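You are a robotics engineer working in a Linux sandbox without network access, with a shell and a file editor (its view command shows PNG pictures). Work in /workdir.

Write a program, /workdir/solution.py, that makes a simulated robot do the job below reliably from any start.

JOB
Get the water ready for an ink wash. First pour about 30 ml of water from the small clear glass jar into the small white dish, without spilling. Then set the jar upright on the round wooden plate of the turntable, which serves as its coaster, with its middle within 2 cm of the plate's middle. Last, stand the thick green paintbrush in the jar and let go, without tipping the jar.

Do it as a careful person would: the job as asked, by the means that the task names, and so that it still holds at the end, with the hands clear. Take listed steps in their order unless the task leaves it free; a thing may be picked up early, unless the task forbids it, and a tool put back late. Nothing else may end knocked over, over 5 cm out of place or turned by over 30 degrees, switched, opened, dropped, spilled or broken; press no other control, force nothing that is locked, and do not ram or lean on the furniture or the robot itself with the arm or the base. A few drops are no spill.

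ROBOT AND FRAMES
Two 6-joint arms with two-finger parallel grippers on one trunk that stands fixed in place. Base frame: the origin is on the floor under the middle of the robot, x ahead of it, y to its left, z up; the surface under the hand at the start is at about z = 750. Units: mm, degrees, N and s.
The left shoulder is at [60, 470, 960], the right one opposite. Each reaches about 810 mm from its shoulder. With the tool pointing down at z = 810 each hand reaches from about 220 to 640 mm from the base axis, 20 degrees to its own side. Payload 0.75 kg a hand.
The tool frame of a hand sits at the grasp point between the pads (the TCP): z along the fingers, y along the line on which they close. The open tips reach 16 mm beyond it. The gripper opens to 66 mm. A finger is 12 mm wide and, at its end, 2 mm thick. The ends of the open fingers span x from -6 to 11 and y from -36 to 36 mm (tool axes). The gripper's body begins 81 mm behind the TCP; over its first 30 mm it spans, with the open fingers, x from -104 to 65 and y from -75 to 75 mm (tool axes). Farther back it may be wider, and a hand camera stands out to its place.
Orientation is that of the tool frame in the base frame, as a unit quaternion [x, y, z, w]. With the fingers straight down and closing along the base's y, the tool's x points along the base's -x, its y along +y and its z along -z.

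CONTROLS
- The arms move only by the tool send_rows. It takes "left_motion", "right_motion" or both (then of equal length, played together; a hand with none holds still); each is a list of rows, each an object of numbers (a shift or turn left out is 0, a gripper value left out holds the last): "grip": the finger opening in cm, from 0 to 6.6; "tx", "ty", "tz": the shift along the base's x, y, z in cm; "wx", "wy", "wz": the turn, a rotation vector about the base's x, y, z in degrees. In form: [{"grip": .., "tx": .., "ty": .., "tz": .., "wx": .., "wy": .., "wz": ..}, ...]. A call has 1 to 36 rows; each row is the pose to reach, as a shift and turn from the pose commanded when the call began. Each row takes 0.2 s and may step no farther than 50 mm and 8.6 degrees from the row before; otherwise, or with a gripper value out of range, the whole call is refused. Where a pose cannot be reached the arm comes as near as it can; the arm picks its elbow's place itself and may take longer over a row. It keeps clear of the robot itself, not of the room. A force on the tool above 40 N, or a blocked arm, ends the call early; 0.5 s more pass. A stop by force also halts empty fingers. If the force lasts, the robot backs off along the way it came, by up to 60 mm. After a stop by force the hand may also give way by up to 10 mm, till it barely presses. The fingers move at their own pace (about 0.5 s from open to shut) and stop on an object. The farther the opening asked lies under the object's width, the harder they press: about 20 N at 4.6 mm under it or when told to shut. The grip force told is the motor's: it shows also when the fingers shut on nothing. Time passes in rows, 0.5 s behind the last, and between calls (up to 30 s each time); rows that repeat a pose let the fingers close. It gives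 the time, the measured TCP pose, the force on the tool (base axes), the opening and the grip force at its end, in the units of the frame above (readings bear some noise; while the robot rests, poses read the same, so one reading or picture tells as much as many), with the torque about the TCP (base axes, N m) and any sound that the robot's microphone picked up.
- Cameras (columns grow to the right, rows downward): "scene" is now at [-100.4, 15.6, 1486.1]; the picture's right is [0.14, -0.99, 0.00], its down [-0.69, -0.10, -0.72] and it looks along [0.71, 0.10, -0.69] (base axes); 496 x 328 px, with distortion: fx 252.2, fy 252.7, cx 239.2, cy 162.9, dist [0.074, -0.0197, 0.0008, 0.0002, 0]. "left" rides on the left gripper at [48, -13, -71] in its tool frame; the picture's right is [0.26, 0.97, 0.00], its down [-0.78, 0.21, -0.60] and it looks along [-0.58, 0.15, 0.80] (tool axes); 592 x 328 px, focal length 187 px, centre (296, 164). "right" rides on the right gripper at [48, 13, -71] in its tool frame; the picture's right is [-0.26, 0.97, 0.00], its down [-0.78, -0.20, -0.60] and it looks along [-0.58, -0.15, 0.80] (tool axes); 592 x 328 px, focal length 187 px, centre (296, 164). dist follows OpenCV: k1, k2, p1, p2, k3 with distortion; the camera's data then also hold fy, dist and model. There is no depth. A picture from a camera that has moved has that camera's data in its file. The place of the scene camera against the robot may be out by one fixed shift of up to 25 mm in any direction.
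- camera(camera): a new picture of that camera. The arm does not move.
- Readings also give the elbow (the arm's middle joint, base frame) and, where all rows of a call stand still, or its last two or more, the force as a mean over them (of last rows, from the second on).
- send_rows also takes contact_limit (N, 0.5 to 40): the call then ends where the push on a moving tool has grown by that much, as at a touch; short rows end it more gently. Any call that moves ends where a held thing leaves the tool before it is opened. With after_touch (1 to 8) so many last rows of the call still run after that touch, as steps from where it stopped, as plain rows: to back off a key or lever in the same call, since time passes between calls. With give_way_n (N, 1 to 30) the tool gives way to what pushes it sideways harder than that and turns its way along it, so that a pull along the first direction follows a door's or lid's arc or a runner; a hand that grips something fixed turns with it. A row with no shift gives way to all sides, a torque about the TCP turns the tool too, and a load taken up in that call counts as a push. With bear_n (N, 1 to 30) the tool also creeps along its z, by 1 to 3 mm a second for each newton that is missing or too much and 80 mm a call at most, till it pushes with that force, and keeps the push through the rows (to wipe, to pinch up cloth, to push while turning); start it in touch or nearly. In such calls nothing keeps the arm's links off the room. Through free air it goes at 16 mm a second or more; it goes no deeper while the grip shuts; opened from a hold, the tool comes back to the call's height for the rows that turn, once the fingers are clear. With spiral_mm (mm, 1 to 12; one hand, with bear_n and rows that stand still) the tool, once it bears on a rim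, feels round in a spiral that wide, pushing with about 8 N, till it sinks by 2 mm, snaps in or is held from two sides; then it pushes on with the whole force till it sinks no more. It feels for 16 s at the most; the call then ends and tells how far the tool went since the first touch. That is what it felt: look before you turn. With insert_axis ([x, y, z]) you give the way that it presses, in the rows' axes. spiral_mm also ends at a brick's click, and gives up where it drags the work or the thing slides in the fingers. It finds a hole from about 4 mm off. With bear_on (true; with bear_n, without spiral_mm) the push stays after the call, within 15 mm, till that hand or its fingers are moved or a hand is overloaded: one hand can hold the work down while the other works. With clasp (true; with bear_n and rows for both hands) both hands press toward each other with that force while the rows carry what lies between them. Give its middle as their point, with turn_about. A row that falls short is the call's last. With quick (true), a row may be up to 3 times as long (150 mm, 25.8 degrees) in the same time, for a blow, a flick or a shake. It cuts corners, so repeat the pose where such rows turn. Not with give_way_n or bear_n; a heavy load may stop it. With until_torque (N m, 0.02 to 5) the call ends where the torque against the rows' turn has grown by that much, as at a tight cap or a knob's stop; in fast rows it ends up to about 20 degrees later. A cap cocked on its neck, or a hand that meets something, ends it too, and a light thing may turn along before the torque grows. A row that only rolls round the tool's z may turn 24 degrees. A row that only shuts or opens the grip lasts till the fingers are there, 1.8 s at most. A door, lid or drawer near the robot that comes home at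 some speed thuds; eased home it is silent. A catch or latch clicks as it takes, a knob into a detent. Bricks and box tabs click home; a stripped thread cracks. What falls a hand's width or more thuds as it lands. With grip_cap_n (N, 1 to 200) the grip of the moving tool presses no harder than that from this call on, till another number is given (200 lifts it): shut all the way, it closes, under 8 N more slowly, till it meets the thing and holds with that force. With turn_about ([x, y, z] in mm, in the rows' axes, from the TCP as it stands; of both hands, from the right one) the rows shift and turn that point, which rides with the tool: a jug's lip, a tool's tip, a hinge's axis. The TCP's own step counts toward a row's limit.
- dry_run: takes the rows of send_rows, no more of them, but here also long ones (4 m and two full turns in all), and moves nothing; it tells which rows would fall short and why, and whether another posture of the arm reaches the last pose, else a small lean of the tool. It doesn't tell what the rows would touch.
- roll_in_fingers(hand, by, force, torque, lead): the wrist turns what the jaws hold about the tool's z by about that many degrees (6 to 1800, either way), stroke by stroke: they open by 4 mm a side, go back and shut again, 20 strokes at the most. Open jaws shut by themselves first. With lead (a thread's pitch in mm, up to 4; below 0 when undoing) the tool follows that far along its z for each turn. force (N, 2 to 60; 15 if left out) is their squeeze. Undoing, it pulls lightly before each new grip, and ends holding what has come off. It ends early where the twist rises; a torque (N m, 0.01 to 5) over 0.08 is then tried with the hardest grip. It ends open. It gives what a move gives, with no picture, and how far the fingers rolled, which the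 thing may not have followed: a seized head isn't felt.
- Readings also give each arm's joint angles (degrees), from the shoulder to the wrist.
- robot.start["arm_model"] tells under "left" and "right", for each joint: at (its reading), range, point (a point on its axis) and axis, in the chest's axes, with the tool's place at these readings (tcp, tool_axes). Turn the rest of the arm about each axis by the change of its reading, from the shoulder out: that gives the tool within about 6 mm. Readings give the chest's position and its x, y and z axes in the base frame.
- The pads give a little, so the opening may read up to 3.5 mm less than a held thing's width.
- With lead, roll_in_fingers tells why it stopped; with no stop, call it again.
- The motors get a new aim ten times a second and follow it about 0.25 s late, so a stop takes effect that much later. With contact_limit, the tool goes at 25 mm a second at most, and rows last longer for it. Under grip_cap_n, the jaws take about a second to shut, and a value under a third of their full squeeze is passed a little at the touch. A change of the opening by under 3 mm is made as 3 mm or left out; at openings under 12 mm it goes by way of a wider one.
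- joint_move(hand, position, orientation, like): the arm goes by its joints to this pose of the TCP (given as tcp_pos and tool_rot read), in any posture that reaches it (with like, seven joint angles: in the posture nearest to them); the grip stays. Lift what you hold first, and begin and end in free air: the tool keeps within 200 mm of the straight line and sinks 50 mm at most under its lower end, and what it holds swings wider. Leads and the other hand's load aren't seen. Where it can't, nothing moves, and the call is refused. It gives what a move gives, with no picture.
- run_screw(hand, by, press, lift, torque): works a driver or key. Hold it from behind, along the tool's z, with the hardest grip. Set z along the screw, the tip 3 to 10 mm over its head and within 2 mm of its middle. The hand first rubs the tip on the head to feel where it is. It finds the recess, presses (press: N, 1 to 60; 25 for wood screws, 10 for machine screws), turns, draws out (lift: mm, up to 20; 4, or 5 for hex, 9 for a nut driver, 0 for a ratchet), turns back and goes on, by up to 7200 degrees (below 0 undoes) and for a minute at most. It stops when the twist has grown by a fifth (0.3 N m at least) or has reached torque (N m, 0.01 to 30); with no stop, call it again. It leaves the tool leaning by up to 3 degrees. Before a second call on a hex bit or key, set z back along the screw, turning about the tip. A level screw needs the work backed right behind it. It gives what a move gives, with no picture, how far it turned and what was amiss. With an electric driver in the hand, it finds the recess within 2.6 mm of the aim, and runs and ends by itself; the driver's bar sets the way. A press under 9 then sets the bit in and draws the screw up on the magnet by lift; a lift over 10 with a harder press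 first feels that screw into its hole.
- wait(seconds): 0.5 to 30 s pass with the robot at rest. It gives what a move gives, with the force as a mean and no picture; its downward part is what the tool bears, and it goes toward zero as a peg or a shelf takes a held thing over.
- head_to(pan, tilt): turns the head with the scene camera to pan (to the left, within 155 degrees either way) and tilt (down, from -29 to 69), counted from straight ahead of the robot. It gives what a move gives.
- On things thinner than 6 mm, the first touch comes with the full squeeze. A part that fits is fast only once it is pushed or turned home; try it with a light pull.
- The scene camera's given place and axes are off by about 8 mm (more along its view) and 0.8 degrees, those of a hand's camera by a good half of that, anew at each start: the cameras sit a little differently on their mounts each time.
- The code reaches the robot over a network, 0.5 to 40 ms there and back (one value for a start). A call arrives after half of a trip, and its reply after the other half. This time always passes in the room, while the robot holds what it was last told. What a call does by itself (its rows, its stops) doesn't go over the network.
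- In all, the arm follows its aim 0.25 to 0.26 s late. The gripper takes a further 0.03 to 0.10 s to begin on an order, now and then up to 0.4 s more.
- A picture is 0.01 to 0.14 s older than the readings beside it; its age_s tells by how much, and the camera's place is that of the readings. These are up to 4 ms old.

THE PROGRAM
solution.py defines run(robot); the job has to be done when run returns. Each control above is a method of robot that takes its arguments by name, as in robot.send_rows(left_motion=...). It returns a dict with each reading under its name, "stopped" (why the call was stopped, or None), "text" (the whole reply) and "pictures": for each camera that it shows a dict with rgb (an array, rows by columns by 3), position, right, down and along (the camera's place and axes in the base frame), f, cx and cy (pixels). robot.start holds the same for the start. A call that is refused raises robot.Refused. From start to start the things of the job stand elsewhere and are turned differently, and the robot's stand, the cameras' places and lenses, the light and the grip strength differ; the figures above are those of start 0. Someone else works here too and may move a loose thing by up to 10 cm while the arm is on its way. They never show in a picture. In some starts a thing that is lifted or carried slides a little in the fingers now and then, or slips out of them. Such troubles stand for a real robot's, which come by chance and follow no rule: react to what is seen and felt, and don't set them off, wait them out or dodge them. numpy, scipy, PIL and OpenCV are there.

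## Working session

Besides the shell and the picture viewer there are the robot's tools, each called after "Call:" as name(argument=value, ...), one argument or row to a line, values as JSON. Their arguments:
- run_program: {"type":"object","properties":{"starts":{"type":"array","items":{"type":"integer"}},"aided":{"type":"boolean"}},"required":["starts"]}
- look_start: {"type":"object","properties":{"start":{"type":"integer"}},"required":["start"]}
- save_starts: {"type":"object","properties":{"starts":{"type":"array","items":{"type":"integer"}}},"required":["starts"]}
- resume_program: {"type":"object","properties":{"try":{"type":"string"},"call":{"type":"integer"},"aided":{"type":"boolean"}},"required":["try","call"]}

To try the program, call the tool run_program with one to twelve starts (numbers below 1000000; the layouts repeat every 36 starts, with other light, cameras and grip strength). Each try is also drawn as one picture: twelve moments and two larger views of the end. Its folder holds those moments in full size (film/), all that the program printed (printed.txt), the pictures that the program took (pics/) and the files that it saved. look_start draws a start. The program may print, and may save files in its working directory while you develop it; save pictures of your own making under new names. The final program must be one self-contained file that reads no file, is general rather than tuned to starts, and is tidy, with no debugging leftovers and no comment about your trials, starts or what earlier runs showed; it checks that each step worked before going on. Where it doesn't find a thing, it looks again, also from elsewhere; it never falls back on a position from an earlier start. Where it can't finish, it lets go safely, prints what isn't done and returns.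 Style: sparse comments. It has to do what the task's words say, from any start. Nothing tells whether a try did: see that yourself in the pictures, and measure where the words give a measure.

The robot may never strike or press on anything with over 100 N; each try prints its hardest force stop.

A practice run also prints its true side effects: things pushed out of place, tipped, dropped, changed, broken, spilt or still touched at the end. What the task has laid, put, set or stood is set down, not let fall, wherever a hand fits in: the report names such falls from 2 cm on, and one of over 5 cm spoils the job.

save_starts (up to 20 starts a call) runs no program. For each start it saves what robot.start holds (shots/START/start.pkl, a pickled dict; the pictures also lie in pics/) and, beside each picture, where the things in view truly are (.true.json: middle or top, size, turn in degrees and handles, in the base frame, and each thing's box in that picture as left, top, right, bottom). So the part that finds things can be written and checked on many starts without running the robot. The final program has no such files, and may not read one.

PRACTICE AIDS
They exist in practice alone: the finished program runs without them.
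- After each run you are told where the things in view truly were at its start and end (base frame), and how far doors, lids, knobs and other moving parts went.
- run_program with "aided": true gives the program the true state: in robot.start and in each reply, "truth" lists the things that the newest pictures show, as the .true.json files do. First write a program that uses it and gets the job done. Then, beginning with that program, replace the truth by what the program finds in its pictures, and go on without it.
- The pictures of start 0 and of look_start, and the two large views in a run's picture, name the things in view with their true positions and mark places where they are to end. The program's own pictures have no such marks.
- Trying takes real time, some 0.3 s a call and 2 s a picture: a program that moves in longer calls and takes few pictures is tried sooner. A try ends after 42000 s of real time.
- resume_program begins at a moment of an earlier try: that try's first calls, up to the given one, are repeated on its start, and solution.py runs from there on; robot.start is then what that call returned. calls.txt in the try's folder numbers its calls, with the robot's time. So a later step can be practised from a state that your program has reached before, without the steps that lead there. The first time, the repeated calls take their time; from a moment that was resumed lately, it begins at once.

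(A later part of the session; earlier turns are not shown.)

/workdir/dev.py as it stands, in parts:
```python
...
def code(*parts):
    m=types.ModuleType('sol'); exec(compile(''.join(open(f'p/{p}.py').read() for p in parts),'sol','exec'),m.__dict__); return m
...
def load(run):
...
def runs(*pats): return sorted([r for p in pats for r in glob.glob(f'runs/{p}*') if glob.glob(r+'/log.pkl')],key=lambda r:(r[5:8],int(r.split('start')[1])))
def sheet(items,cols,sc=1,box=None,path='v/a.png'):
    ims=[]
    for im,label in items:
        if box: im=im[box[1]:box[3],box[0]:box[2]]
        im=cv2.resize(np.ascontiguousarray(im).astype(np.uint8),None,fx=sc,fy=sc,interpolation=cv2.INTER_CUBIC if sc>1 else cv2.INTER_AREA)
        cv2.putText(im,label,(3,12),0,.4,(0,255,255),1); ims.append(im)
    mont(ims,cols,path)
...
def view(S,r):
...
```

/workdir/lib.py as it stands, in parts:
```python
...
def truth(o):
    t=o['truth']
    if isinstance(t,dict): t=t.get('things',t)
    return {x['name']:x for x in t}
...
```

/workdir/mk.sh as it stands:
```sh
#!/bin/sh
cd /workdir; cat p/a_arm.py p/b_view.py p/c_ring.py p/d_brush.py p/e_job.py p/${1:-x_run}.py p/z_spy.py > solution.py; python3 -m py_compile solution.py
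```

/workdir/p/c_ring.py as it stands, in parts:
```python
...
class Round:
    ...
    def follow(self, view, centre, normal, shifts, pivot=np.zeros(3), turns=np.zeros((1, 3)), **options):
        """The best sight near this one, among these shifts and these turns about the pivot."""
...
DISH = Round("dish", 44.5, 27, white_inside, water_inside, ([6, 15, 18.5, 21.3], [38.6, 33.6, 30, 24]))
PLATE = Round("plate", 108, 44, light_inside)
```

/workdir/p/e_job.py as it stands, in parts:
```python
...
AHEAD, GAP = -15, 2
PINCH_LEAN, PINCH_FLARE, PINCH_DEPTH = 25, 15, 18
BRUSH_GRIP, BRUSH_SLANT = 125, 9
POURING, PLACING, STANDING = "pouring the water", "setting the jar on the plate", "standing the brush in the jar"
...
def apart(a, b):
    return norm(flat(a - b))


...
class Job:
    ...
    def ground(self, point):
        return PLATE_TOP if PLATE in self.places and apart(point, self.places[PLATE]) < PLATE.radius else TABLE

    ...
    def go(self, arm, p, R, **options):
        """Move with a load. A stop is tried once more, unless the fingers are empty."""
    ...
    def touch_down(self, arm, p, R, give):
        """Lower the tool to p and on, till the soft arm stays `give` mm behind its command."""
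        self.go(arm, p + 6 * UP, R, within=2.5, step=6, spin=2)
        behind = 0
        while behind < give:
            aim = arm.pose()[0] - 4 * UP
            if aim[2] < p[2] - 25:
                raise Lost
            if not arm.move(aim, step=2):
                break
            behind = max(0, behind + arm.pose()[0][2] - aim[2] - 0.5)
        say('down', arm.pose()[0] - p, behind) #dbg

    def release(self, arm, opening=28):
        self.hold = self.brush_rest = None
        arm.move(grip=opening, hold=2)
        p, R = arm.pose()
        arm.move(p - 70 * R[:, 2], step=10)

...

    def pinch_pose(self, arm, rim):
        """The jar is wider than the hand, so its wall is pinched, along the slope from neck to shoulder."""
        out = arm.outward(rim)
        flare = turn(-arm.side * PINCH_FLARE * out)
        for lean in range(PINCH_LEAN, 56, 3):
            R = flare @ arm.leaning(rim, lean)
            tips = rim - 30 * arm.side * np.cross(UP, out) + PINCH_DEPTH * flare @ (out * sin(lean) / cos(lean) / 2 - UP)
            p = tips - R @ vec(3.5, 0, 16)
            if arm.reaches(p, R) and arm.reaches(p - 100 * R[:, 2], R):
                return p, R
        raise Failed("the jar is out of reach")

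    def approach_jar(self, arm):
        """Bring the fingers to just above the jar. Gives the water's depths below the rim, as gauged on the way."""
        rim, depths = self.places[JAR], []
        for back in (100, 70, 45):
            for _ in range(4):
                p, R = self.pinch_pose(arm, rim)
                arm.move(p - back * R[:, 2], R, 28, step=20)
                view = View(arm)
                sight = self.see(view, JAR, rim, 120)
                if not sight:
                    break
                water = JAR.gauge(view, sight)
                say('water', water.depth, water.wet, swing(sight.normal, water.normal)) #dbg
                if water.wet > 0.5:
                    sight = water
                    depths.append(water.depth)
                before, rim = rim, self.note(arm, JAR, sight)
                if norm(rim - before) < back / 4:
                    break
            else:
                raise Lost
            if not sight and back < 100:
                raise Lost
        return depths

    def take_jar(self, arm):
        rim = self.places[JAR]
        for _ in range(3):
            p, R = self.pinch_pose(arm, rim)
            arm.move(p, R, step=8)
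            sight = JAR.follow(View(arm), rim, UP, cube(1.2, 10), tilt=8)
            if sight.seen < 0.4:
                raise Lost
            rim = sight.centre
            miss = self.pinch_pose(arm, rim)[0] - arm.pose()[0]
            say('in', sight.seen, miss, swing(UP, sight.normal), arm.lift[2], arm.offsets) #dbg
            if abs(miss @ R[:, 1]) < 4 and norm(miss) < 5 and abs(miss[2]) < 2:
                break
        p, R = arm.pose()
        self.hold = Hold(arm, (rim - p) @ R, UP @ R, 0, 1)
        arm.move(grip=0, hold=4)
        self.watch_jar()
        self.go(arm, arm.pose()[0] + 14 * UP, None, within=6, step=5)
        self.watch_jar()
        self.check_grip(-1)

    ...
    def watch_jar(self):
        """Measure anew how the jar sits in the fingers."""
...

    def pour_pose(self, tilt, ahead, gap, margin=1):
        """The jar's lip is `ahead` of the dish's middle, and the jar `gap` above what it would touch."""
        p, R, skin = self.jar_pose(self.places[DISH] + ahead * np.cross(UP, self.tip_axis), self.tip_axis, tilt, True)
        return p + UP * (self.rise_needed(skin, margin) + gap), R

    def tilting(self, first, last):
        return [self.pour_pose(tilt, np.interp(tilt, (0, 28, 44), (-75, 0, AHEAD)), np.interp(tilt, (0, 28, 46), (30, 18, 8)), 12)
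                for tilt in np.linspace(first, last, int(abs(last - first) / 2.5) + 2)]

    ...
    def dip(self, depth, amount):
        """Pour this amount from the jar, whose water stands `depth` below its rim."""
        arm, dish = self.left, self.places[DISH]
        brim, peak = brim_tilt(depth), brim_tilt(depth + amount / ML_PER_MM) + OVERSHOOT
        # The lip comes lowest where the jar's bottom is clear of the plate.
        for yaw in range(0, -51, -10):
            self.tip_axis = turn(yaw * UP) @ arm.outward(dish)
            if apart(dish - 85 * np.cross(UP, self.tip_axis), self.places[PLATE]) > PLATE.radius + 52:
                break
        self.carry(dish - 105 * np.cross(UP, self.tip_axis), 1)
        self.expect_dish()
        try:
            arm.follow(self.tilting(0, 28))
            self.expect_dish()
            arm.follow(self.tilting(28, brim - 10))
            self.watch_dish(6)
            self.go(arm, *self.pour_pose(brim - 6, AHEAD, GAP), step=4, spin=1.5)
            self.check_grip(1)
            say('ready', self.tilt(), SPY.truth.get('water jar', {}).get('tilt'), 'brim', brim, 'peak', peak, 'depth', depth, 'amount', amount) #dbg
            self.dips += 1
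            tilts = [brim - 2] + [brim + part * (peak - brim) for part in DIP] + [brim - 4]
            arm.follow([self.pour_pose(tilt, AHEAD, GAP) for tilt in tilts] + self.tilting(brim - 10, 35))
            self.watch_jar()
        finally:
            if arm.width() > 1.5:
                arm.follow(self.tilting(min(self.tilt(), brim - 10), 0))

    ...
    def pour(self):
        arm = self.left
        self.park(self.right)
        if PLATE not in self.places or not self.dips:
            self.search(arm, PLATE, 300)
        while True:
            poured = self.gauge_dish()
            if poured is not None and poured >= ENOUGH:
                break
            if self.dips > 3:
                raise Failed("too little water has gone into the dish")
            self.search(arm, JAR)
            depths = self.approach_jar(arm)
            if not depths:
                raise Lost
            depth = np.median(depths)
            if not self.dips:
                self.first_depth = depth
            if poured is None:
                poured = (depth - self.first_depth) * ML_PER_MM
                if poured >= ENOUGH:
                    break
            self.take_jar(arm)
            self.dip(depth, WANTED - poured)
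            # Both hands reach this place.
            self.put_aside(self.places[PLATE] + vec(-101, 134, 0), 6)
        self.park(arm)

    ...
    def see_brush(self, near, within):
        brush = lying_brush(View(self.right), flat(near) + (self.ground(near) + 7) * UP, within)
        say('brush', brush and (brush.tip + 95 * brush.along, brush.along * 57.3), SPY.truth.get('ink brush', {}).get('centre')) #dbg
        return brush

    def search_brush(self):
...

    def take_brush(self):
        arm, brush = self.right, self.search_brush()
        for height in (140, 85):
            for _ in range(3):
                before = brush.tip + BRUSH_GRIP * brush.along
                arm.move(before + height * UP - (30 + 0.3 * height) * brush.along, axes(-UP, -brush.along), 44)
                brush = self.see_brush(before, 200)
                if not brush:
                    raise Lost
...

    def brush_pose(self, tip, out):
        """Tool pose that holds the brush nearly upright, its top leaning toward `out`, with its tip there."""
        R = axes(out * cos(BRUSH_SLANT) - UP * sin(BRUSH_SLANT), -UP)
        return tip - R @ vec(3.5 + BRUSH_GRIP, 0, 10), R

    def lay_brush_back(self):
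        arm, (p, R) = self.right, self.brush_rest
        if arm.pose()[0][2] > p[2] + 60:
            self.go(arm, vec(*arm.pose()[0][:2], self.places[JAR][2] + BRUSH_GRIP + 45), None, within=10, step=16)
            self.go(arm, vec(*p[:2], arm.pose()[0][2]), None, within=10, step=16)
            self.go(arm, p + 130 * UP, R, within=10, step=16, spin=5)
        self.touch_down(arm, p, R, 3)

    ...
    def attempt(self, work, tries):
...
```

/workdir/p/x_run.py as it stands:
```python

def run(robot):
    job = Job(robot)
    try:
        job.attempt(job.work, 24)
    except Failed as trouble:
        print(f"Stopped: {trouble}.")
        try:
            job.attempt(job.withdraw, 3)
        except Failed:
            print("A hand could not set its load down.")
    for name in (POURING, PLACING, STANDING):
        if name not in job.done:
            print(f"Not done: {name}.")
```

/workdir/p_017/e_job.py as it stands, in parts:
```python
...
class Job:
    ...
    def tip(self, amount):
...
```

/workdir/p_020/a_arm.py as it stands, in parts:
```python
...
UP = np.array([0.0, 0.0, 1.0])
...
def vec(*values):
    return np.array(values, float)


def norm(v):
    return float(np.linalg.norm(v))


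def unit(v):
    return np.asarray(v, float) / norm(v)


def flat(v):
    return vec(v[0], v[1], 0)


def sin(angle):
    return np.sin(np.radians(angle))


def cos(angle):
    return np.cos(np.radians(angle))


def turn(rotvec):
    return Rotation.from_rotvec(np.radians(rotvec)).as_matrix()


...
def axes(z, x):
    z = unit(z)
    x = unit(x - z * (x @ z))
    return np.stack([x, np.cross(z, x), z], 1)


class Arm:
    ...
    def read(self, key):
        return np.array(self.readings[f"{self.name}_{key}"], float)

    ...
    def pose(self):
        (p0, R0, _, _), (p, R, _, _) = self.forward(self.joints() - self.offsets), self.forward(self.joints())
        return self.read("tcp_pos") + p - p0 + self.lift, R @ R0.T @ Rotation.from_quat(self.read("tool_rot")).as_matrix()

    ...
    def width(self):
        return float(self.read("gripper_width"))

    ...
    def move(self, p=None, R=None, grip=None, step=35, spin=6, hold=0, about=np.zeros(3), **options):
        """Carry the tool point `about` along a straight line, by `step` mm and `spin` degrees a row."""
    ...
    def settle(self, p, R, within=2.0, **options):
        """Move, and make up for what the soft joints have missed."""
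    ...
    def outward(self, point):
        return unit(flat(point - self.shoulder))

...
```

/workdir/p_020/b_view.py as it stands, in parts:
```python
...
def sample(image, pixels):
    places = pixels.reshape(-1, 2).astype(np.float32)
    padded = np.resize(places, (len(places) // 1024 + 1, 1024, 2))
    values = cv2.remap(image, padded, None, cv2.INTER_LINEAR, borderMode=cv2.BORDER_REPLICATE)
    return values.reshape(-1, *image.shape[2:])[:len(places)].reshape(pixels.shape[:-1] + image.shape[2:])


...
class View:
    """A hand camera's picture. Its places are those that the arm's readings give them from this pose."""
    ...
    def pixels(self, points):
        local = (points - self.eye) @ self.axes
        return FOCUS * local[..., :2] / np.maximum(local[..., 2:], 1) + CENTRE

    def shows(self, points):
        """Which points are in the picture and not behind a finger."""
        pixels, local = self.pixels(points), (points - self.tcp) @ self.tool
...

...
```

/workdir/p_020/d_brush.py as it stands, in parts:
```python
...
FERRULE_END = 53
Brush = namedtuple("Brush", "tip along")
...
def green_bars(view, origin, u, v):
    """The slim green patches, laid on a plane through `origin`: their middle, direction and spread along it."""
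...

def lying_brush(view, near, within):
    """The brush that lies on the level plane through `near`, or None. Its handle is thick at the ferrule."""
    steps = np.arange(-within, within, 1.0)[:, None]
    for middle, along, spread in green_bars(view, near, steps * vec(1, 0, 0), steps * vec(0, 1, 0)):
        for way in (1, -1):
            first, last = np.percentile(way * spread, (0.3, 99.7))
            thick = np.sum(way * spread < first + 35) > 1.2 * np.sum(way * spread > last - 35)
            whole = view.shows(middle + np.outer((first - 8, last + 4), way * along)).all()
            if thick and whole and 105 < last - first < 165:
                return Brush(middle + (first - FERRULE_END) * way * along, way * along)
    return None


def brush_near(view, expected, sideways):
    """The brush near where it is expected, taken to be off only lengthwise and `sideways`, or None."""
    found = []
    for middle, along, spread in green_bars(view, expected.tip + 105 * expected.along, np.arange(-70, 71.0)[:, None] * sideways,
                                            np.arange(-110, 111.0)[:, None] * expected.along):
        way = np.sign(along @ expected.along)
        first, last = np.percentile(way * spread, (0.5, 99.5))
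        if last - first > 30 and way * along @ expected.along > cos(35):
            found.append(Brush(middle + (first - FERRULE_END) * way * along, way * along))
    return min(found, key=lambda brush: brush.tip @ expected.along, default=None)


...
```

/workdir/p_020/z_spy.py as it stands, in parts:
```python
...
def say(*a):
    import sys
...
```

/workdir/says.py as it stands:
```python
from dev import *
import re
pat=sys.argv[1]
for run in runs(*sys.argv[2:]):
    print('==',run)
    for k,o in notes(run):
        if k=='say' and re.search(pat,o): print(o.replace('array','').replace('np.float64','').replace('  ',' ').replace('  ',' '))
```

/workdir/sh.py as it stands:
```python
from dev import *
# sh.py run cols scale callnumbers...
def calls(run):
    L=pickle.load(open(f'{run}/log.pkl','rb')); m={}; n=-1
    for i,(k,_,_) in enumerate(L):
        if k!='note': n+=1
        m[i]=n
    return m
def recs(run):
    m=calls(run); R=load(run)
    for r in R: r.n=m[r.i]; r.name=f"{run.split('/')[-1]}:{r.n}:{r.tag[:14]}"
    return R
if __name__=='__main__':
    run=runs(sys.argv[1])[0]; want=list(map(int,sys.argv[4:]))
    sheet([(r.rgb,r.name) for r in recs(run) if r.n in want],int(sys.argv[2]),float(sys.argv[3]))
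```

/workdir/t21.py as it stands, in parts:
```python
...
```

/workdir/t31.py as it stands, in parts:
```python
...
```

View /workdir/v/a.png

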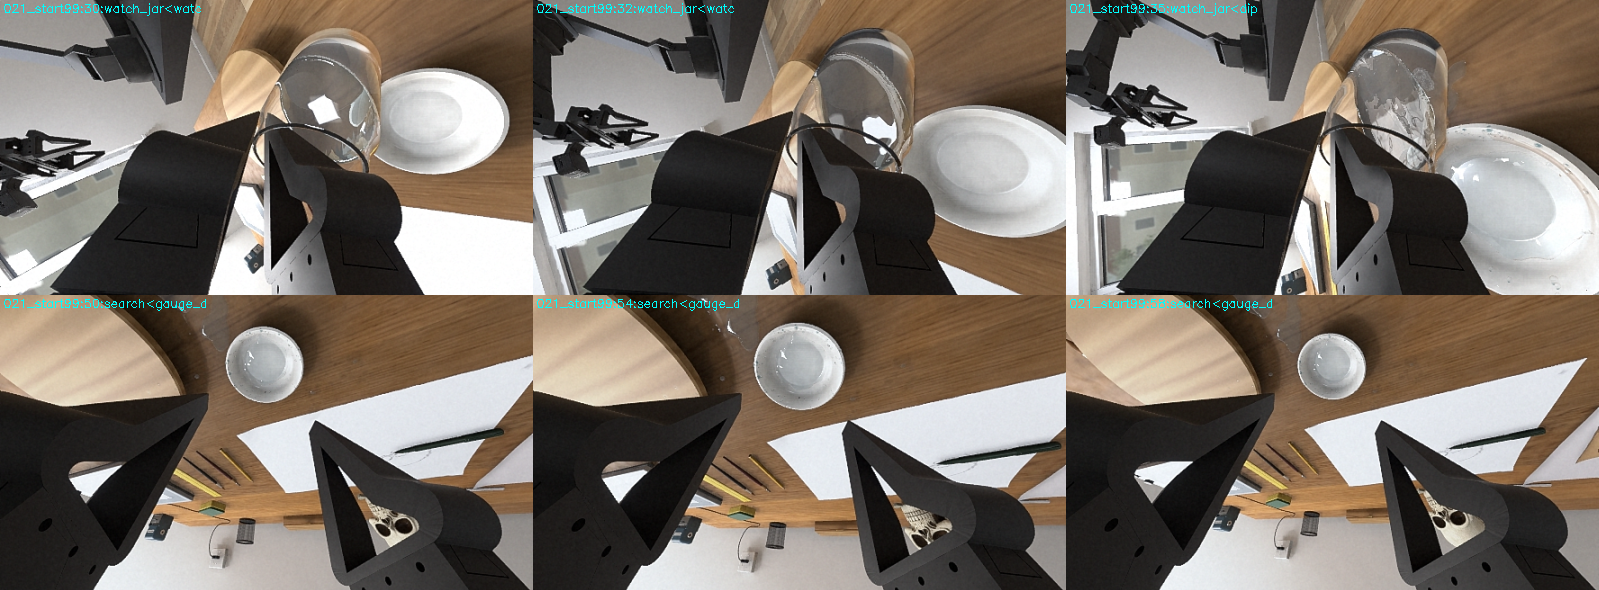

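```bash
cd /workdir && python3 says.py 'brush|aside|width|RECOVER' 021_start53 | cut -c1-170 | head -32;  python3 says.py 'brush|aside|width|RECOVER' 021_start58 | cut -c1-170 | head -20; python3 t21.py 021_start53 86 100 right
```

```text
== runs/021_start53
[92] brush (([ 468.9, -197.4, 757. ]), ([57.1, -5.1, 0. ])) [470.0, -200.0, 756.0]
[94] brush (([ 467.8, -195.9, 757. ]), ([57.1, -4.6, 0. ])) [470.0, -200.0, 756.0]
[96] brush None [470.0, -200.0, 756.0]
[96] RECOVER [' File "solution.py", line 940, in take_brush', ' raise Lost'] ['attempt', 'work', 'place_brush', 'take_brush']
[99] brush (([ 469. , -197.5, 757. ]), ([57.1, -5.2, 0. ])) [470.0, -200.0, 756.0]
[101] brush (([ 467.7, -195.8, 757. ]), ([57.1, -4.6, 0. ])) [470.0, -200.0, 756.0]
[103] brush (([ 467.2, -197.2, 757. ]), ([57.1, -4.5, 0. ])) [470.0, -200.0, 756.0]
[105] aside -2.18 [57.2 -3.8 0. ] [-0.5 0.4 0.5]
[115] width 9.50
[116] RECOVER [' File "solution.py", line 623, in go', ' raise Lost'] ['attempt', 'work', 'place_brush', 'go']
[133] brush (([ 474.6, -165. , 757. ]), ([57. , -5.4, 0. ])) [476.0, -167.0, 756.0]
[135] brush (([ 514.4, -166.5, 757. ]), ([-57.2, 3.7, -0. ])) [476.0, -167.0, 756.0]
[138] brush None [476.0, -167.0, 756.0]
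[138] RECOVER [' File "solution.py", line 940, in take_brush', ' raise Lost'] ['attempt', 'work', 'place_brush', 'take_brush']
[153] brush (([ 474.5, -165.1, 757. ]), ([57. , -5.6, 0. ])) [476.0, -167.0, 756.0]
[155] brush (([ 514.4, -166.7, 757. ]), ([-57.2, 3.7, -0. ])) [476.0, -167.0, 756.0]
[158] brush None [476.0, -167.0, 756.0]
[158] RECOVER [' File "solution.py", line 940, in take_brush', ' raise Lost'] ['attempt', 'work', 'place_brush', 'take_brush']
[173] brush (([ 474.8, -164.7, 757. ]), ([57. , -5.6, 0. ])) [476.0, -167.0, 756.0]
[175] brush None [476.0, -167.0, 756.0]
[175] RECOVER [' File "solution.py", line 940, in take_brush', ' raise Lost'] ['attempt', 'work', 'place_brush', 'take_brush']
[189] brush (([ 474.4, -165.2, 757. ]), ([57. , -5.8, 0. ])) [476.0, -167.0, 756.0]
[191] brush (([ 514.4, -166.7, 757. ]), ([-57.2, 3.7, -0. ])) [476.0, -167.0, 756.0]
[194] brush None [476.0, -167.0, 756.0]
[194] RECOVER [' File "solution.py", line 940, in take_brush', ' raise Lost'] ['attempt', 'work', 'place_brush', 'take_brush']
[209] brush (([ 475.5, -165. , 757. ]), ([57. , -5.6, 0. ])) [476.0, -167.0, 756.0]
[211] brush None [476.0, -167.0, 756.0]
[211] RECOVER [' File "solution.py", line 940, in take_brush', ' raise Lost'] ['attempt', 'work', 'place_brush', 'take_brush']
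[225] brush (([ 474.5, -165. , 757. ]), ([57. , -5.7, 0. ])) [476.0, -167.0, 756.0]
[227] brush (([ 514.5, -166.4, 757. ]), ([-57.2, 3.6, -0. ])) [476.0, -167.0, 756.0]
[230] brush None [476.0, -167.0, 756.0]
== runs/021_start58
[91] brush None [470.0, -300.0, 756.0]
[93] brush (([ 464.8, -295.6, 757. ]), ([57.2, -3.6, 0. ])) [470.0, -300.0, 756.0]
[95] brush (([ 469.7, -293.9, 757. ]), ([57.2, -3.7, 0. ])) [470.0, -300.0, 756.0]
[97] brush None [470.0, -300.0, 756.0]
[97] RECOVER [' File "solution.py", line 940, in take_brush', ' raise Lost'] ['attempt', 'work', 'place_brush', 'take_brush']
[100] brush None [470.0, -300.0, 756.0]
[102] brush (([ 465.7, -294.8, 757. ]), ([57.2, -3.6, 0. ])) [470.0, -300.0, 756.0]
[104] brush (([ 469.9, -293.6, 757. ]), ([57.2, -3.8, 0. ])) [470.0, -300.0, 756.0]
[106] brush None [470.0, -300.0, 756.0]
[106] RECOVER [' File "solution.py", line 940, in take_brush', ' raise Lost'] ['attempt', 'work', 'place_brush', 'take_brush']
[109] brush None [470.0, -300.0, 756.0]
[111] brush (([ 463.9, -295.1, 757. ]), ([57.2, -3.2, 0. ])) [470.0, -300.0, 756.0]
[113] brush (([ 470.9, -294.8, 757. ]), ([57.1, -4.2, 0. ])) [470.0, -300.0, 756.0]
[115] brush (([ 469.8, -296.2, 757. ]), ([57.2, -4. , 0. ])) [470.0, -300.0, 756.0]
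[119] aside -3.97 [57.2 -3. 0. ] [-3.5 -2.6 -5.8]
[123] aside 0.75 [57.2 -3. 0. ] [-0.3 0.6 -1.1]
[130] width 9.60
86 touch_down<set 3 t 131.1 [450.9, -30.6, 881.8] w 4.2 31.8 [([469.0, -51.0, 839.0], 0)]  
87 release<set_do 3 t 133.3 [451.1, -30.6, 881.9] w 28.1 0.0 [([469.0, -51.0, 839.0], 0)]  
88 release<set_do 7 t 135.3 [445.4, -62.1, 939.1] w 28.1 0.1 [([469.0, -51.0, 839.0], 0)]  
89 jar_offset<pla 4 t 136.6 [418.5, -98.1, 1040.1] w 66.1 0.3 [([469.0, -51.0, 839.0], 0)]  
91 search_brush<t 5 t 139.7 [391.6, -247.9, 998.9] w 66.1 0.0 [([469.0, -51.0, 839.0], 0)]  
93 take_brush<pla 8 t 141.9 [426.4, -192.9, 900.2] w 44.1 0.0 [([469.0, -51.0, 839.0], 0)]  
95 take_brush<pla 2 t 142.9 [442.5, -192.4, 849.6] w 44.1 0.0 [([469.0, -51.0, 839.0], 0)]  
97 free_hands<att 7 t 145.0 [445.7, -192.6, 945.6] w 44.1 0.1 [([469.0, -51.0, 839.0], 0)]  
98 search_brush<t 7 t 146.9 [393.7, -244.6, 996.3] w 66.1 0.0 [([469.0, -51.0, 839.0], 0)]  
100 take_brush<pla 7 t 149.0 [428.3, -191.7, 899.0] w 44.1 0.0 [([469.0, -51.0, 839.0], 0)]  
```

```bash
cd /workdir && cat > t39.py <<'E'
from sh import *
S=code('a_arm','b_view','c_ring','d_brush')
items=[]
for spec in sys.argv[1:]:
    run,ns=spec.split(':'); ns=list(map(int,ns.split(',')))
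    for r in recs(runs(run)[0]):
        if r.n in ns:
            v=view(S,r); im=r.rgb.copy()
            red,green,blue=np.moveaxis(v.rgb+8,2,0); m=np.minimum(green/red-1.12,green/blue-1.05)*v.free>0
            items.append((im.copy(),r.name[4:])); im[m]=(255,0,255); items.append((im,''))
sheet(items,4,1.3,(150,0,450,200))
E
rm -f v/a.png; python3 t39.py 021_start53:94,96,133,135,138,140 021_start58:91,95,97,115
```

```text
(no output)
```

View /workdir/v/a.png

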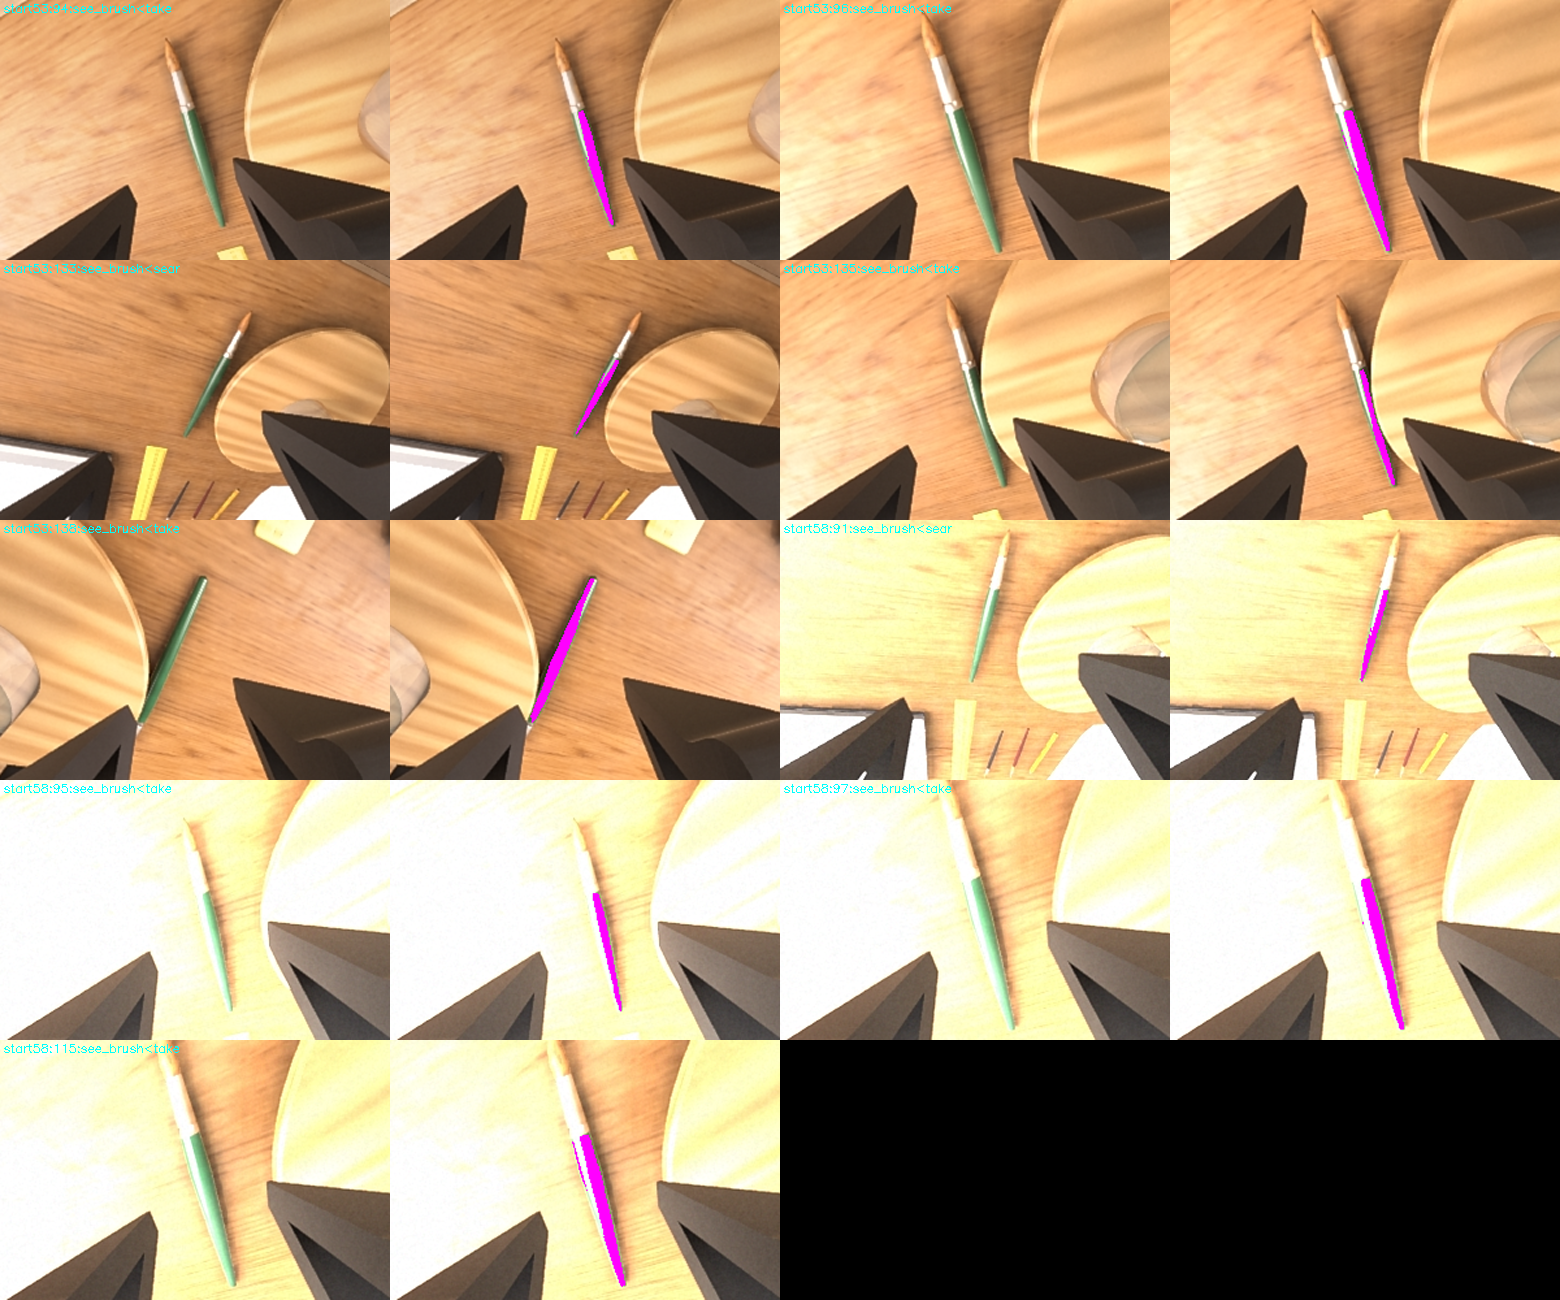

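```bash
cd /workdir && cat > t40.py <<'E'
from sh import *
for run in runs(*sys.argv[1:]):
    L=pickle.load(open(run+'/log.pkl','rb')); n=-1; last=None; out=[]
    for k,a,o in L:
        if k=='note': continue
        n+=1
        t=o.get('truth') or []; t=t.get('things',t) if isinstance(t,dict) else t
        for x in t:
            if x['name']=='turntable':
                v=x.get('turn',x.get('yaw'))
                if last is None: keys=x
                if last is not None and v!=last: out.append(f"{n}:{a['tag'][:9]}:{v+90:.0f}")
                last=v
    print(run[5:],' '.join(out))
print(keys)
E
python3 t40.py 021 020; python3 - <<'E'
import pickle
from scipy.spatial.transform import Rotation as R
import numpy as np
np.set_printoptions(precision=1,suppress=True)
L=pickle.load(open('/workdir/runs/021_start58/log.pkl','rb')); n=-1; P=None
for k,a,o in L:
    if k=='note': continue
    n+=1
    if 76<=n<=90 and k=='send_rows':
        r=R.from_quat(o['right_tool_rot'])
        print(n,a['tag'],len(a.get('right_motion',[])),o['time'],o['right_tcp_pos'],o['right_contact_force'],P is not None and np.degrees((r*P.inv()).as_rotvec()),[(x['centre'],x['tilt']) for x in (o.get('truth') or []) if x['name']=='water jar']); P=r
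E
```

```text
020_start52 90:touch_dow:-1 91:touch_dow:-3 92:touch_dow:-5
020_start53 282:touch_dow:-1 283:touch_dow:-7 284:release<s:-8
020_start54 91:touch_dow:-4
020_start55 93:touch_dow:-1
020_start63 35:dip<pour:-1 85:touch_dow:-2 86:touch_dow:-3
020_start69 86:touch_dow:2 87:touch_dow:3 89:release<s:5
020_start70 120:touch_dow:-2 121:touch_dow:-4 122:release<s:-5
020_start75 92:touch_dow:2 94:touch_dow:1
021_start53 86:touch_dow:-1
021_start56 82:touch_dow:-1 83:touch_dow:-5 84:touch_dow:-7 85:release<s:-5
021_start57 87:touch_dow:3 88:touch_dow:6
021_start58 81:go<touch_:6 82:go<touch_:15 83:touch_dow:18 84:touch_dow:19
021_start59 85:touch_dow:-1 86:touch_dow:-6 87:touch_dow:-10 88:release<s:-9
021_start60 88:touch_dow:2 89:touch_dow:4 90:touch_dow:7
021_start61 83:touch_dow:-4 84:touch_dow:-8
021_start62 88:touch_dow:-1 90:release<s:0
021_start63 211:touch_dow:-4 212:touch_dow:-7 213:release<s:-6
021_start99 
{'name': 'turntable', 'top': [420.0, -100.0, 795.0], 'size': [156.0, 156.0], 'yaw': -90.0}
77 go<carry 4 120.0 [339.2, -14.8, 893.8] [-0.1, 2.0, -11.8] False [([360.0, -27.0, 854.0], 1)]
78 go<carry 6 121.7 [391.3, -71.3, 894.7] [13.0, 13.1, -7.4] [-0.2  0.1 -7.3] [([410.0, -86.0, 854.0], 0)]
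79 go<carry 6 123.5 [449.9, -126.7, 898.4] [-0.4, 1.1, -9.0] [  0.7  -0.6 -10. ] [([466.0, -145.0, 858.0], 1)]
81 go<touch_down 4 125.1 [451.4, -131.8, 881.2] [-3.9, -1.4, 6.3] [1.1 1.4 0.4] [([467.0, -149.0, 840.0], 2)]
82 go<touch_down 1 125.8 [457.8, -130.1, 882.0] [-13.9, -6.9, 0.1] [ 0.5  0.8 -1.2] [([472.0, -148.0, 840.0], 2)]
83 touch_down<set_down 3 127.0 [458.9, -129.4, 881.3] [6.6, 6.3, 9.2] [ 0.3 -0.7  0.1] [([474.0, -147.0, 840.0], 2)]
84 touch_down<set_down 3 128.1 [458.3, -128.7, 880.3] [5.2, 5.3, 11.4] [ 0.3 -0.2  0. ] [([474.0, -146.0, 839.0], 1)]
85 touch_down<set_down 3 129.3 [458.4, -128.2, 879.8] [5.2, 4.8, 13.3] [ 0.2 -0.2 -0.1] [([474.0, -146.0, 839.0], 0)]
86 release<set_down 3 131.7 [458.6, -127.6, 880.1] [0.1, 1.1, 0.0] [ 0.1 -0.1  0.1] [([474.0, -146.0, 839.0], 0)]
87 release<set_down 8 133.8 [447.2, -167.7, 931.5] [12.9, 9.0, -3.9] [-1.1  0.8 -0.2] [([471.0, -146.0, 839.0], 0)]
88 jar_offset<place_jar 4 135.2 [411.1, -192.5, 1039.4] [1.0, 0.7, -8.3] [-21.1  -4.9   3.3] [([471.0, -146.0, 839.0], 0)]
90 search_brush<take_brush 5 138.3 [381.3, -337.0, 991.6] [11.0, 4.8, 1.8] [ -1.2   1.1 -16.1] [([471.0, -146.0, 839.0], 0)]
```

```bash
cd /workdir && cat > t41.py <<'E'
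from sh import *
S=code('a_arm','b_view','c_ring','d_brush'); UP=S.UP; vec=S.vec
for run in runs(*sys.argv[1:]):
    out=[]
    for r in [r for r in recs(run) if r.tag.startswith('see_brush')][:14]:
        t=r.T['ink brush']; c=vec(*t['centre']); v=view(S,r)
        yaw=t.get('turn',t.get('yaw')); d=vec(-S.sin(yaw),S.cos(yaw),0)
        steps=np.arange(-200,200,1.0)[:,None]
        for middle,along,spread in S.green_bars(v,vec(c[0],c[1],757),steps*vec(1,0,0),steps*vec(0,1,0)):
            way=np.sign(along@d); along=along*way; spread=spread*way
            first,last=np.percentile(spread,(0.3,99.7))
            if last-first<90: continue
            th=np.log(np.sum(spread<first+45)/np.sum(spread>last-45))
            ac=np.cross(UP,along); F=[]
            for ends in (first-np.arange(4,46,2.),last+np.arange(4,46,2.)):
                line=middle+ends[:,None]*along
                px=lambda off: S.sample(v.blue,v.pixels(line+off*ac))
                sh=v.shows(line)&v.shows(line+11*ac)&v.shows(line-11*ac)
                mid=np.array([px(o) for o in (-3,-1.5,0,1.5,3)]); a,b=px(-11),px(11)
                f=np.maximum(mid.max(0)-np.maximum(a,b),np.minimum(a,b)-mid.min(0))
                F.append(np.clip(f[sh],0,0.4).mean() if sh.sum()>4 else np.nan)
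            out.append('%.2f/%.2f/%.2f/%d'%(th,F[0],F[1],last-first))
    print(run[5:],' '.join(out))
E
python3 t41.py 016 017 018 020 021
```

```text
016_start5 
016_start10 
016_start19 0.59/0.38/0.04/124 0.50/0.35/0.04/123 0.45/0.35/0.03/122
016_start33 0.50/0.38/0.04/124 0.27/0.40/0.04/125 0.41/0.38/0.04/125
017_start10 0.57/0.37/0.04/122 0.37/0.40/0.02/125 0.46/0.38/0.03/126 0.57/0.38/0.03/123 0.34/0.40/0.04/124 0.41/0.40/0.03/125
017_start33 0.51/0.38/0.04/124 0.23/0.40/0.03/125 0.59/0.38/0.03/124 0.27/0.40/0.03/125 0.58/0.38/0.03/124 0.23/0.40/0.03/125 0.58/0.38/0.03/124 0.28/0.40/0.04/125 0.57/0.38/0.05/124 0.22/0.40/0.04/125 0.51/0.38/0.03/124 0.27/0.40/0.03/126
018_start36 0.39/0.39/0.04/120 0.26/0.40/0.02/124 0.20/0.40/0.02/125 0.36/0.38/0.03/119 0.21/0.40/0.04/125 0.28/0.40/0.03/125
018_start37 0.54/0.40/0.06/125 0.39/0.39/0.04/125 0.42/0.38/0.05/125
018_start38 0.38/0.37/0.03/126 0.26/0.37/0.02/125 0.30/0.39/0.02/124
018_start39 0.60/0.38/0.04/123 0.40/0.38/0.02/124 0.40/0.38/0.03/123
020_start52 0.54/0.39/0.03/123 0.38/0.38/0.02/126 0.41/0.35/0.02/125
020_start53 0.36/0.38/0.04/120 0.24/0.40/0.03/124 0.23/0.39/0.03/125 -0.56/0.04/0.40/119 -0.36/0.05/0.39/124 -0.39/0.05/0.39/125
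020_start54 0.57/0.38/0.02/125 0.45/0.39/0.03/125 0.46/0.38/0.03/126
020_start55 0.52/0.38/0.05/123 0.44/0.40/0.05/124 0.45/0.39/0.03/124
020_start63 0.55/0.39/0.05/124 0.41/0.39/0.04/123 0.36/0.39/0.04/122
020_start69 0.50/0.38/0.04/122 0.23/0.40/0.02/125 0.36/0.37/0.03/125 0.55/0.39/0.05/122 0.23/0.39/0.04/125 0.36/0.38/0.04/125
020_start70 0.58/0.38/0.06/122 0.23/0.40/0.05/123 0.34/0.40/0.04/123 0.51/0.38/0.02/115 0.47/0.37/0.02/123 0.44/0.38/0.02/123
020_start75 0.49/0.38/0.07/130 0.46/0.35/0.06/130 0.46/0.36/0.06/131
021_start53 0.38/0.39/0.04/120 0.28/0.40/0.02/124 0.20/0.40/0.03/125 0.36/0.38/0.03/123 0.24/0.40/0.04/124 0.29/0.39/0.03/125 0.30/0.39/0.04/119 -0.31/0.37/0.03/124 0.23/nan/0.02/133 0.28/0.39/0.04/123 -0.27/0.38/0.03/125 0.24/nan/0.04/132 0.31/0.39/0.04/121 -0.19/0.38/0.03/124
021_start56 0.54/0.38/0.03/120 0.28/0.39/0.03/126 0.41/0.37/0.03/127
021_start57 0.40/0.38/0.06/119 0.20/0.40/0.02/124 0.21/0.39/0.02/124
021_start58 0.00/0.35/0.02/123 0.45/0.37/0.04/117 0.35/0.35/0.01/125 0.18/0.38/0.01/125 0.00/0.36/0.02/124 0.43/0.38/0.03/118 0.31/0.34/0.01/125 0.11/0.38/0.02/125 0.04/0.36/0.02/125 0.57/0.37/0.04/115 0.17/0.38/0.02/123 0.15/0.39/0.02/125
021_start59 0.53/0.39/0.08/122 0.38/0.39/0.04/122 0.46/0.38/0.06/122
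021_start60 0.59/0.38/0.04/123 0.49/0.36/0.03/126 0.50/0.36/0.03/127
021_start61 0.58/0.39/0.04/122 0.29/0.40/0.03/125 0.44/0.37/0.04/124
021_start62 0.56/0.39/0.04/122 0.34/0.40/0.03/125 0.38/0.38/0.03/125
021_start63 0.54/0.40/0.05/123 0.40/0.39/0.05/123 0.42/0.38/0.06/121
021_start99 
```

```bash
cd /workdir && python3 - <<'E'
def sub(f,a,b):
    s=open(f).read(); assert s.count(a)==1,(a,s.count(a)); open(f,'w').write(s.replace(a,b))
e='p/e_job.py'; d='p/d_brush.py'
s=open(d).read(); a=s.index('def lying_brush'); b=s.index('def brush_near')
open(d,'w').write(s[:a]+'''def stands_out(view, line, across):
    """How much a slim thing along these points differs from the ground on both sides."""
    strip = line + vec(-11, 11, -3, -1.5, 0, 1.5, 3)[:, None, None] * across
    beside, on = np.split(sample(view.blue, view.pixels(strip)), [2])
    contrast = np.maximum(on.max(0) - beside.max(0), beside.min(0) - on.min(0))
    return np.mean(np.clip(contrast, 0, 0.4) * view.shows(strip).all(0))


def lying_brush(view, near, within):
    """The brush that lies on the level plane through `near`, or None. Its ferrule goes on where the green ends."""
    steps, beyond = np.arange(-within, within, 1.0)[:, None], np.arange(4, 46.0)[:, None]
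    for middle, along, spread in green_bars(view, near, steps * vec(1, 0, 0), steps * vec(0, 1, 0)):
        ends = [middle + end * along for end in np.percentile(spread, (0.3, 99.7))]
        if 105 < norm(ends[1] - ends[0]) < 165 and view.shows(ends + np.outer((-4, 4), along)).all():
            first, last = (stands_out(view, end + way * beyond * along, np.cross(UP, along)) for end, way in zip(ends, (-1, 1)))
            if abs(first - last) > 0.12:
                end, along = (ends[0], along) if first > last else (ends[1], -along)
                return Brush(end - FERRULE_END * along, along)
    return None


'''+s[b:])
sub(e,"self.go(arm, p + 6 * UP, R, within=2.5, step=6, spin=2)","self.go(arm, p + 11 * UP, R, within=2.5, step=6, spin=2)")
# lean
sub(e,"def pinch_pose(self, arm, rim):","def pinch_pose(self, arm, rim, least_lean):")
sub(e,"for lean in range(PINCH_LEAN, 56, 3):","for lean in range(least_lean, 56, 3):")
sub(e,"def approach_jar(self, arm):","def approach_jar(self, arm, lean=PINCH_LEAN):")
sub(e,"def take_jar(self, arm):","def take_jar(self, arm, lean=PINCH_LEAN):")
s=open(e).read(); s=s.replace("self.pinch_pose(arm, rim)","self.pinch_pose(arm, rim, lean)"); open(e,'w').write(s)
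sub(e,'''        # The lip comes lowest where the jar's bottom is clear of the plate.
        for yaw in range(0, -51, -10):
            self.tip_axis = turn(yaw * UP) @ arm.outward(dish)
            if apart(dish - 85 * np.cross(UP, self.tip_axis), self.places[PLATE]) > PLATE.radius + 52:
                break
''','')
sub(e,'''    def pour_pose(self''','''    def plan_pour(self):
        """The jar tips about the arm's line, turned till its bottom misses the plate. Gives the lean to take it with."""
        dish = self.places[DISH]
        for yaw in range(0, 23, 2):
            self.tip_axis = turn(-yaw * UP) @ self.left.outward(dish)
            if apart(dish - 100 * np.cross(UP, self.tip_axis), self.places[PLATE]) > PLATE.radius + 32:
                break
        say('yaw', yaw) #dbg
        return PINCH_LEAN + yaw

    def pour_pose(self''')
sub(e,'''            depths = self.approach_jar(arm)
''','''            lean = self.plan_pour()
            depths = self.approach_jar(arm, lean)
''')
sub(e,'''            self.take_jar(arm)
            self.dip(''','''            self.take_jar(arm, lean)
            self.dip(''')
sub(e,'''            arm.follow([self.pour_pose(tilt, AHEAD, GAP) for tilt in tilts] + self.tilting(brim - 10, 35))
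            self.watch_jar()
''','''            if arm.follow([self.pour_pose(tilt, AHEAD, GAP) for tilt in tilts] + self.tilting(brim - 10, 35)):
                self.watch_jar()
''')
s=open(e).read(); a=s.index('    def take_brush'); b=s.index('    def brush_pose')
open(e,'w').write(s[:a]+'''    def approach_brush(self):
        arm, brush = self.right, self.search_brush()
        for height in (140, 85):
            for _ in range(3):
                before = brush.tip + BRUSH_GRIP * brush.along
                arm.move(before + height * UP - (30 + 0.3 * height) * brush.along, axes(-UP, -brush.along), 44)
                seen = self.see_brush(before, 200)
                brush = seen or brush
                if norm(brush.tip + BRUSH_GRIP * brush.along - before) < 20:
                    break
        return brush

    def pinch_brush(self, brush, place):
        """Shut the fingers on the lying brush, `place` mm from its tip."""
        arm, grip, across = self.right, brush.tip + place * brush.along, np.cross(UP, brush.along)
        # The hand leans away from the plate, with the fingertips down at the table.
        R = axes(sin(6) * across * np.sign(across @ (self.places[PLATE] - grip)) - cos(6) * UP, -brush.along)
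        p = flat(grip) + (self.ground(grip) + 1.5) * UP - R @ vec(3.5, 0, 16.5)
        arm.move(vec(*p[:2], arm.pose()[0][2]), R, 27)
        for _ in range(3):
            arm.settle(p - 24 * R[:, 2], R, step=15)
            seen = brush_near(View(arm), brush, across)
            if not seen:
                raise Lost
            miss = (seen.tip + seen.along * ((grip - seen.tip) @ seen.along) - grip) @ across
            say('aside', miss, seen.along * 57.3, arm.pose()[0] + 24 * R[:, 2] - p) #dbg
            if abs(miss) > 15:
                raise Lost
            grip, p = grip + miss * across, p + miss * across
            if abs(miss) < 3:
                break
        self.touch_down(arm, p, R, 3)
        self.brush_rest = p, R
        if not arm.move(grip=0, hold=4):
            arm.move(grip=0, hold=4)

    def take_brush(self):
        def room(place):
            return apart(brush.tip + place * brush.along, plate) - PLATE.radius

        arm, plate, brush = self.right, self.places[PLATE], self.approach_brush()
        if -15 < room(BRUSH_GRIP) < 28:
            # With no room for a finger beside the plate, the brush is first drawn away by one end.
            self.pinch_brush(brush, max((42, 172), key=room))
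            p, R = self.brush_rest
            self.brush_rest = p + 45 * unit(flat(brush.tip + BRUSH_GRIP * brush.along - plate)), R
            self.lay_brush_back()
            self.release(arm)
            brush = self.approach_brush()
        self.pinch_brush(brush, BRUSH_GRIP)
        self.go(arm, arm.pose()[0] + 30 * UP, None, within=8, step=8)
        say('width', arm.width()) #dbg
        if not 4 < arm.width() < 14:
            raise Lost

'''+s[b:])
open('p/x_resume.py','w').write(open('model0.py').read()+'''
def run(robot):
    job = Job(robot); job.done.add(POURING); job.places[DISH]=vec(*robot.truth.get('mixing dish',{}).get('centre',[500,300,765]))
    job.right.move(grip=30,hold=2)
    job.attempt(job.work, 5)
''')
E
head -c 300 model0.py; echo; ./mk.sh x_resume; cat > t42.py <<'E'
from sh import *
S=code('a_arm','b_view','c_ring','d_brush'); vec=S.vec
for run in runs(*sys.argv[1:]):
    out=[]
    for r in [r for r in recs(run) if r.tag.startswith('see_brush')][:22]:
        c=vec(*r.T['ink brush']['centre']); b=S.lying_brush(view(S,r),vec(c[0],c[1],757),200)
        out.append('%d:'%r.n+('-' if not b else '%.0f'%S.norm((b.tip+95*b.along-c)[:2])))
    print(run[5:],' '.join(out))
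E
python3 t42.py 018 020 021
```

```text
MODEL0={'arm_model': {'left': {'at': [50.01, 7.53, 0.0, 69.55, 0.0, 103.58, 49.87], 'range': [[-175.0, 175.0], [-104.0, 70.0], [0.0, 0.0], [2.0, 178.0], [-175.0, 175.0], [-105.0, 126.0], [-175.0, 175.0]], 'point': [[60.0, 470.0, -48.0], [60.0, 470.0, 0.0], [60.0, 470.0, 0.0], [123.2, 394.7, 289.6], 
018_start36 159:6 161:4 163:3 179:6 181:5 183:3
018_start37 104:4 106:3 108:2
018_start38 126:9 128:10 130:8
018_start39 133:4 135:6 137:3
020_start52 98:8 100:10 102:9
020_start53 289:5 291:7 293:6 323:4 325:6 327:5
020_start54 97:12 99:14 101:13
020_start55 99:4 101:5 103:5
020_start63 92:1 94:6 96:5
020_start69 94:12 96:11 98:12 160:14 162:13 164:14
020_start70 127:7 129:7 131:8 158:11 160:6 162:7
020_start75 100:4 102:4 104:3
021_start53 92:3 94:5 96:4 99:3 101:5 103:4 133:2 135:4 138:- 153:3 155:4 158:- 173:3 175:5 189:2 191:4 194:- 209:2 211:5 225:2 227:4 230:-
021_start56 90:22 92:23 94:21
021_start57 94:8 96:9 98:8
021_start58 91:4 93:7 95:6 97:4 100:6 102:7 104:6 106:4 109:4 111:8 113:5 115:4
021_start59 93:13 95:13 97:11
021_start60 97:7 99:9 101:8
021_start61 90:19 92:20 94:16
021_start62 95:6 97:8 99:7
021_start63 218:5 220:7 222:5
021_start99 
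```

Call:
resume_program(
  try="021_start53",
  call=120,
  aided=true,
)

```text
start 53: the program ran to its end; ended at 293 s after 87 calls; force stops 0; side effects: none; picture: runs/022_start53/film.png
truly, at the start (base frame, mm): water jar middle [377.0, 104.0, 794.0], turned -3.0 degrees; mixing dish middle [487.0, 263.0, 765.0], turned -43.0 degrees; turntable top [470.0, -50.0, 795.0], turned -90.0 degrees; ink brush middle [470.0, -200.0, 756.0], turned -90.0 degrees; turntable plate middle [470.0, -50.0, 788.0], turned to -0.0 degrees (shut 0.0, open 360.0)
truly, at the end (base frame, mm): water jar middle [469.0, -51.0, 839.0], turned -8.0 degrees; mixing dish middle [487.0, 263.0, 765.0], turned -43.0 degrees; turntable top [470.0, -50.0, 795.0], turned -91.0 degrees; ink brush middle [471.0, -32.0, 880.0], turned 76.0 degrees
truly, parts that move: turntable plate turns from 0 (shut) to 360 (open) degrees: -0 at the start, -1.4 to -0 on the way, -1.4 at the end; dimmer dial turns from 0 (shut) to 240 (open) degrees: 0 at the start, 0 to 0 on the way, 0 at the end
```

```bash
cd /workdir && python3 says.py 'brush|aside|width|RECOVER|down|hang|end' 022_start53 | cut -c1-190; python3 t31.py 022
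```

```text
== runs/022_start53
[15] brush (([ 475.6, -168. , 757. ]), ([56.8, -7.2, 0. ])) [476.0, -167.0, 756.0]
[17] brush (([ 473.2, -166.2, 757. ]), ([57.1, -5.2, 0. ])) [476.0, -167.0, 756.0]
[19] brush (([ 473. , -167.1, 757. ]), ([57. , -5.6, 0. ])) [476.0, -167.0, 756.0]
[23] aside 1.94 [56.9 -7.1 0. ] [1.7 0.2 0.9]
[30] down [ 1.3 3.5 -6.3] 3.89
[40] down [ 2.3 2.5 -7. ] 3.28
[44] brush (([ 488.6, -205.6, 757. ]), ([56.8, -7.5, 0. ])) [490.0, -205.0, 756.0]
[46] brush (([ 487.6, -204.1, 757. ]), ([56.9, -7.1, 0. ])) [490.0, -205.0, 756.0]
[48] brush (([ 486.2, -204.3, 757. ]), ([56.9, -7. , 0. ])) [490.0, -205.0, 756.0]
[53] aside -0.38 [57. -6.3 0. ] [-2.1 -0.6 -1.2]
[60] down [-4.3 0.4 -6.2] 3.40
[62] width 9.90
[68] hang [-0.1 16. 42.5] [ 0.3 12.5 55.9] miss [ 0.2 -12.7 -27.9] [[471.0, -23.0, 1019.0], 11, [924.0, 1114.0]] [469.0, -51.0, 839.0] [466.8 -49.7 881. ]
[74] hang [ 3.6 -3.7 14.4] [-0.9 15.6 55.1] miss [-3.9 7.8 -0. ] [[473.0, -35.0, 991.0], 11, [896.0, 1087.0]] [469.0, -51.0, 839.0] [466.8 -49.7 881. ]
[83] end True [[471.0, -32.0, 880.0], 31, [795.0, 966.0]]
== runs/022_start53
```

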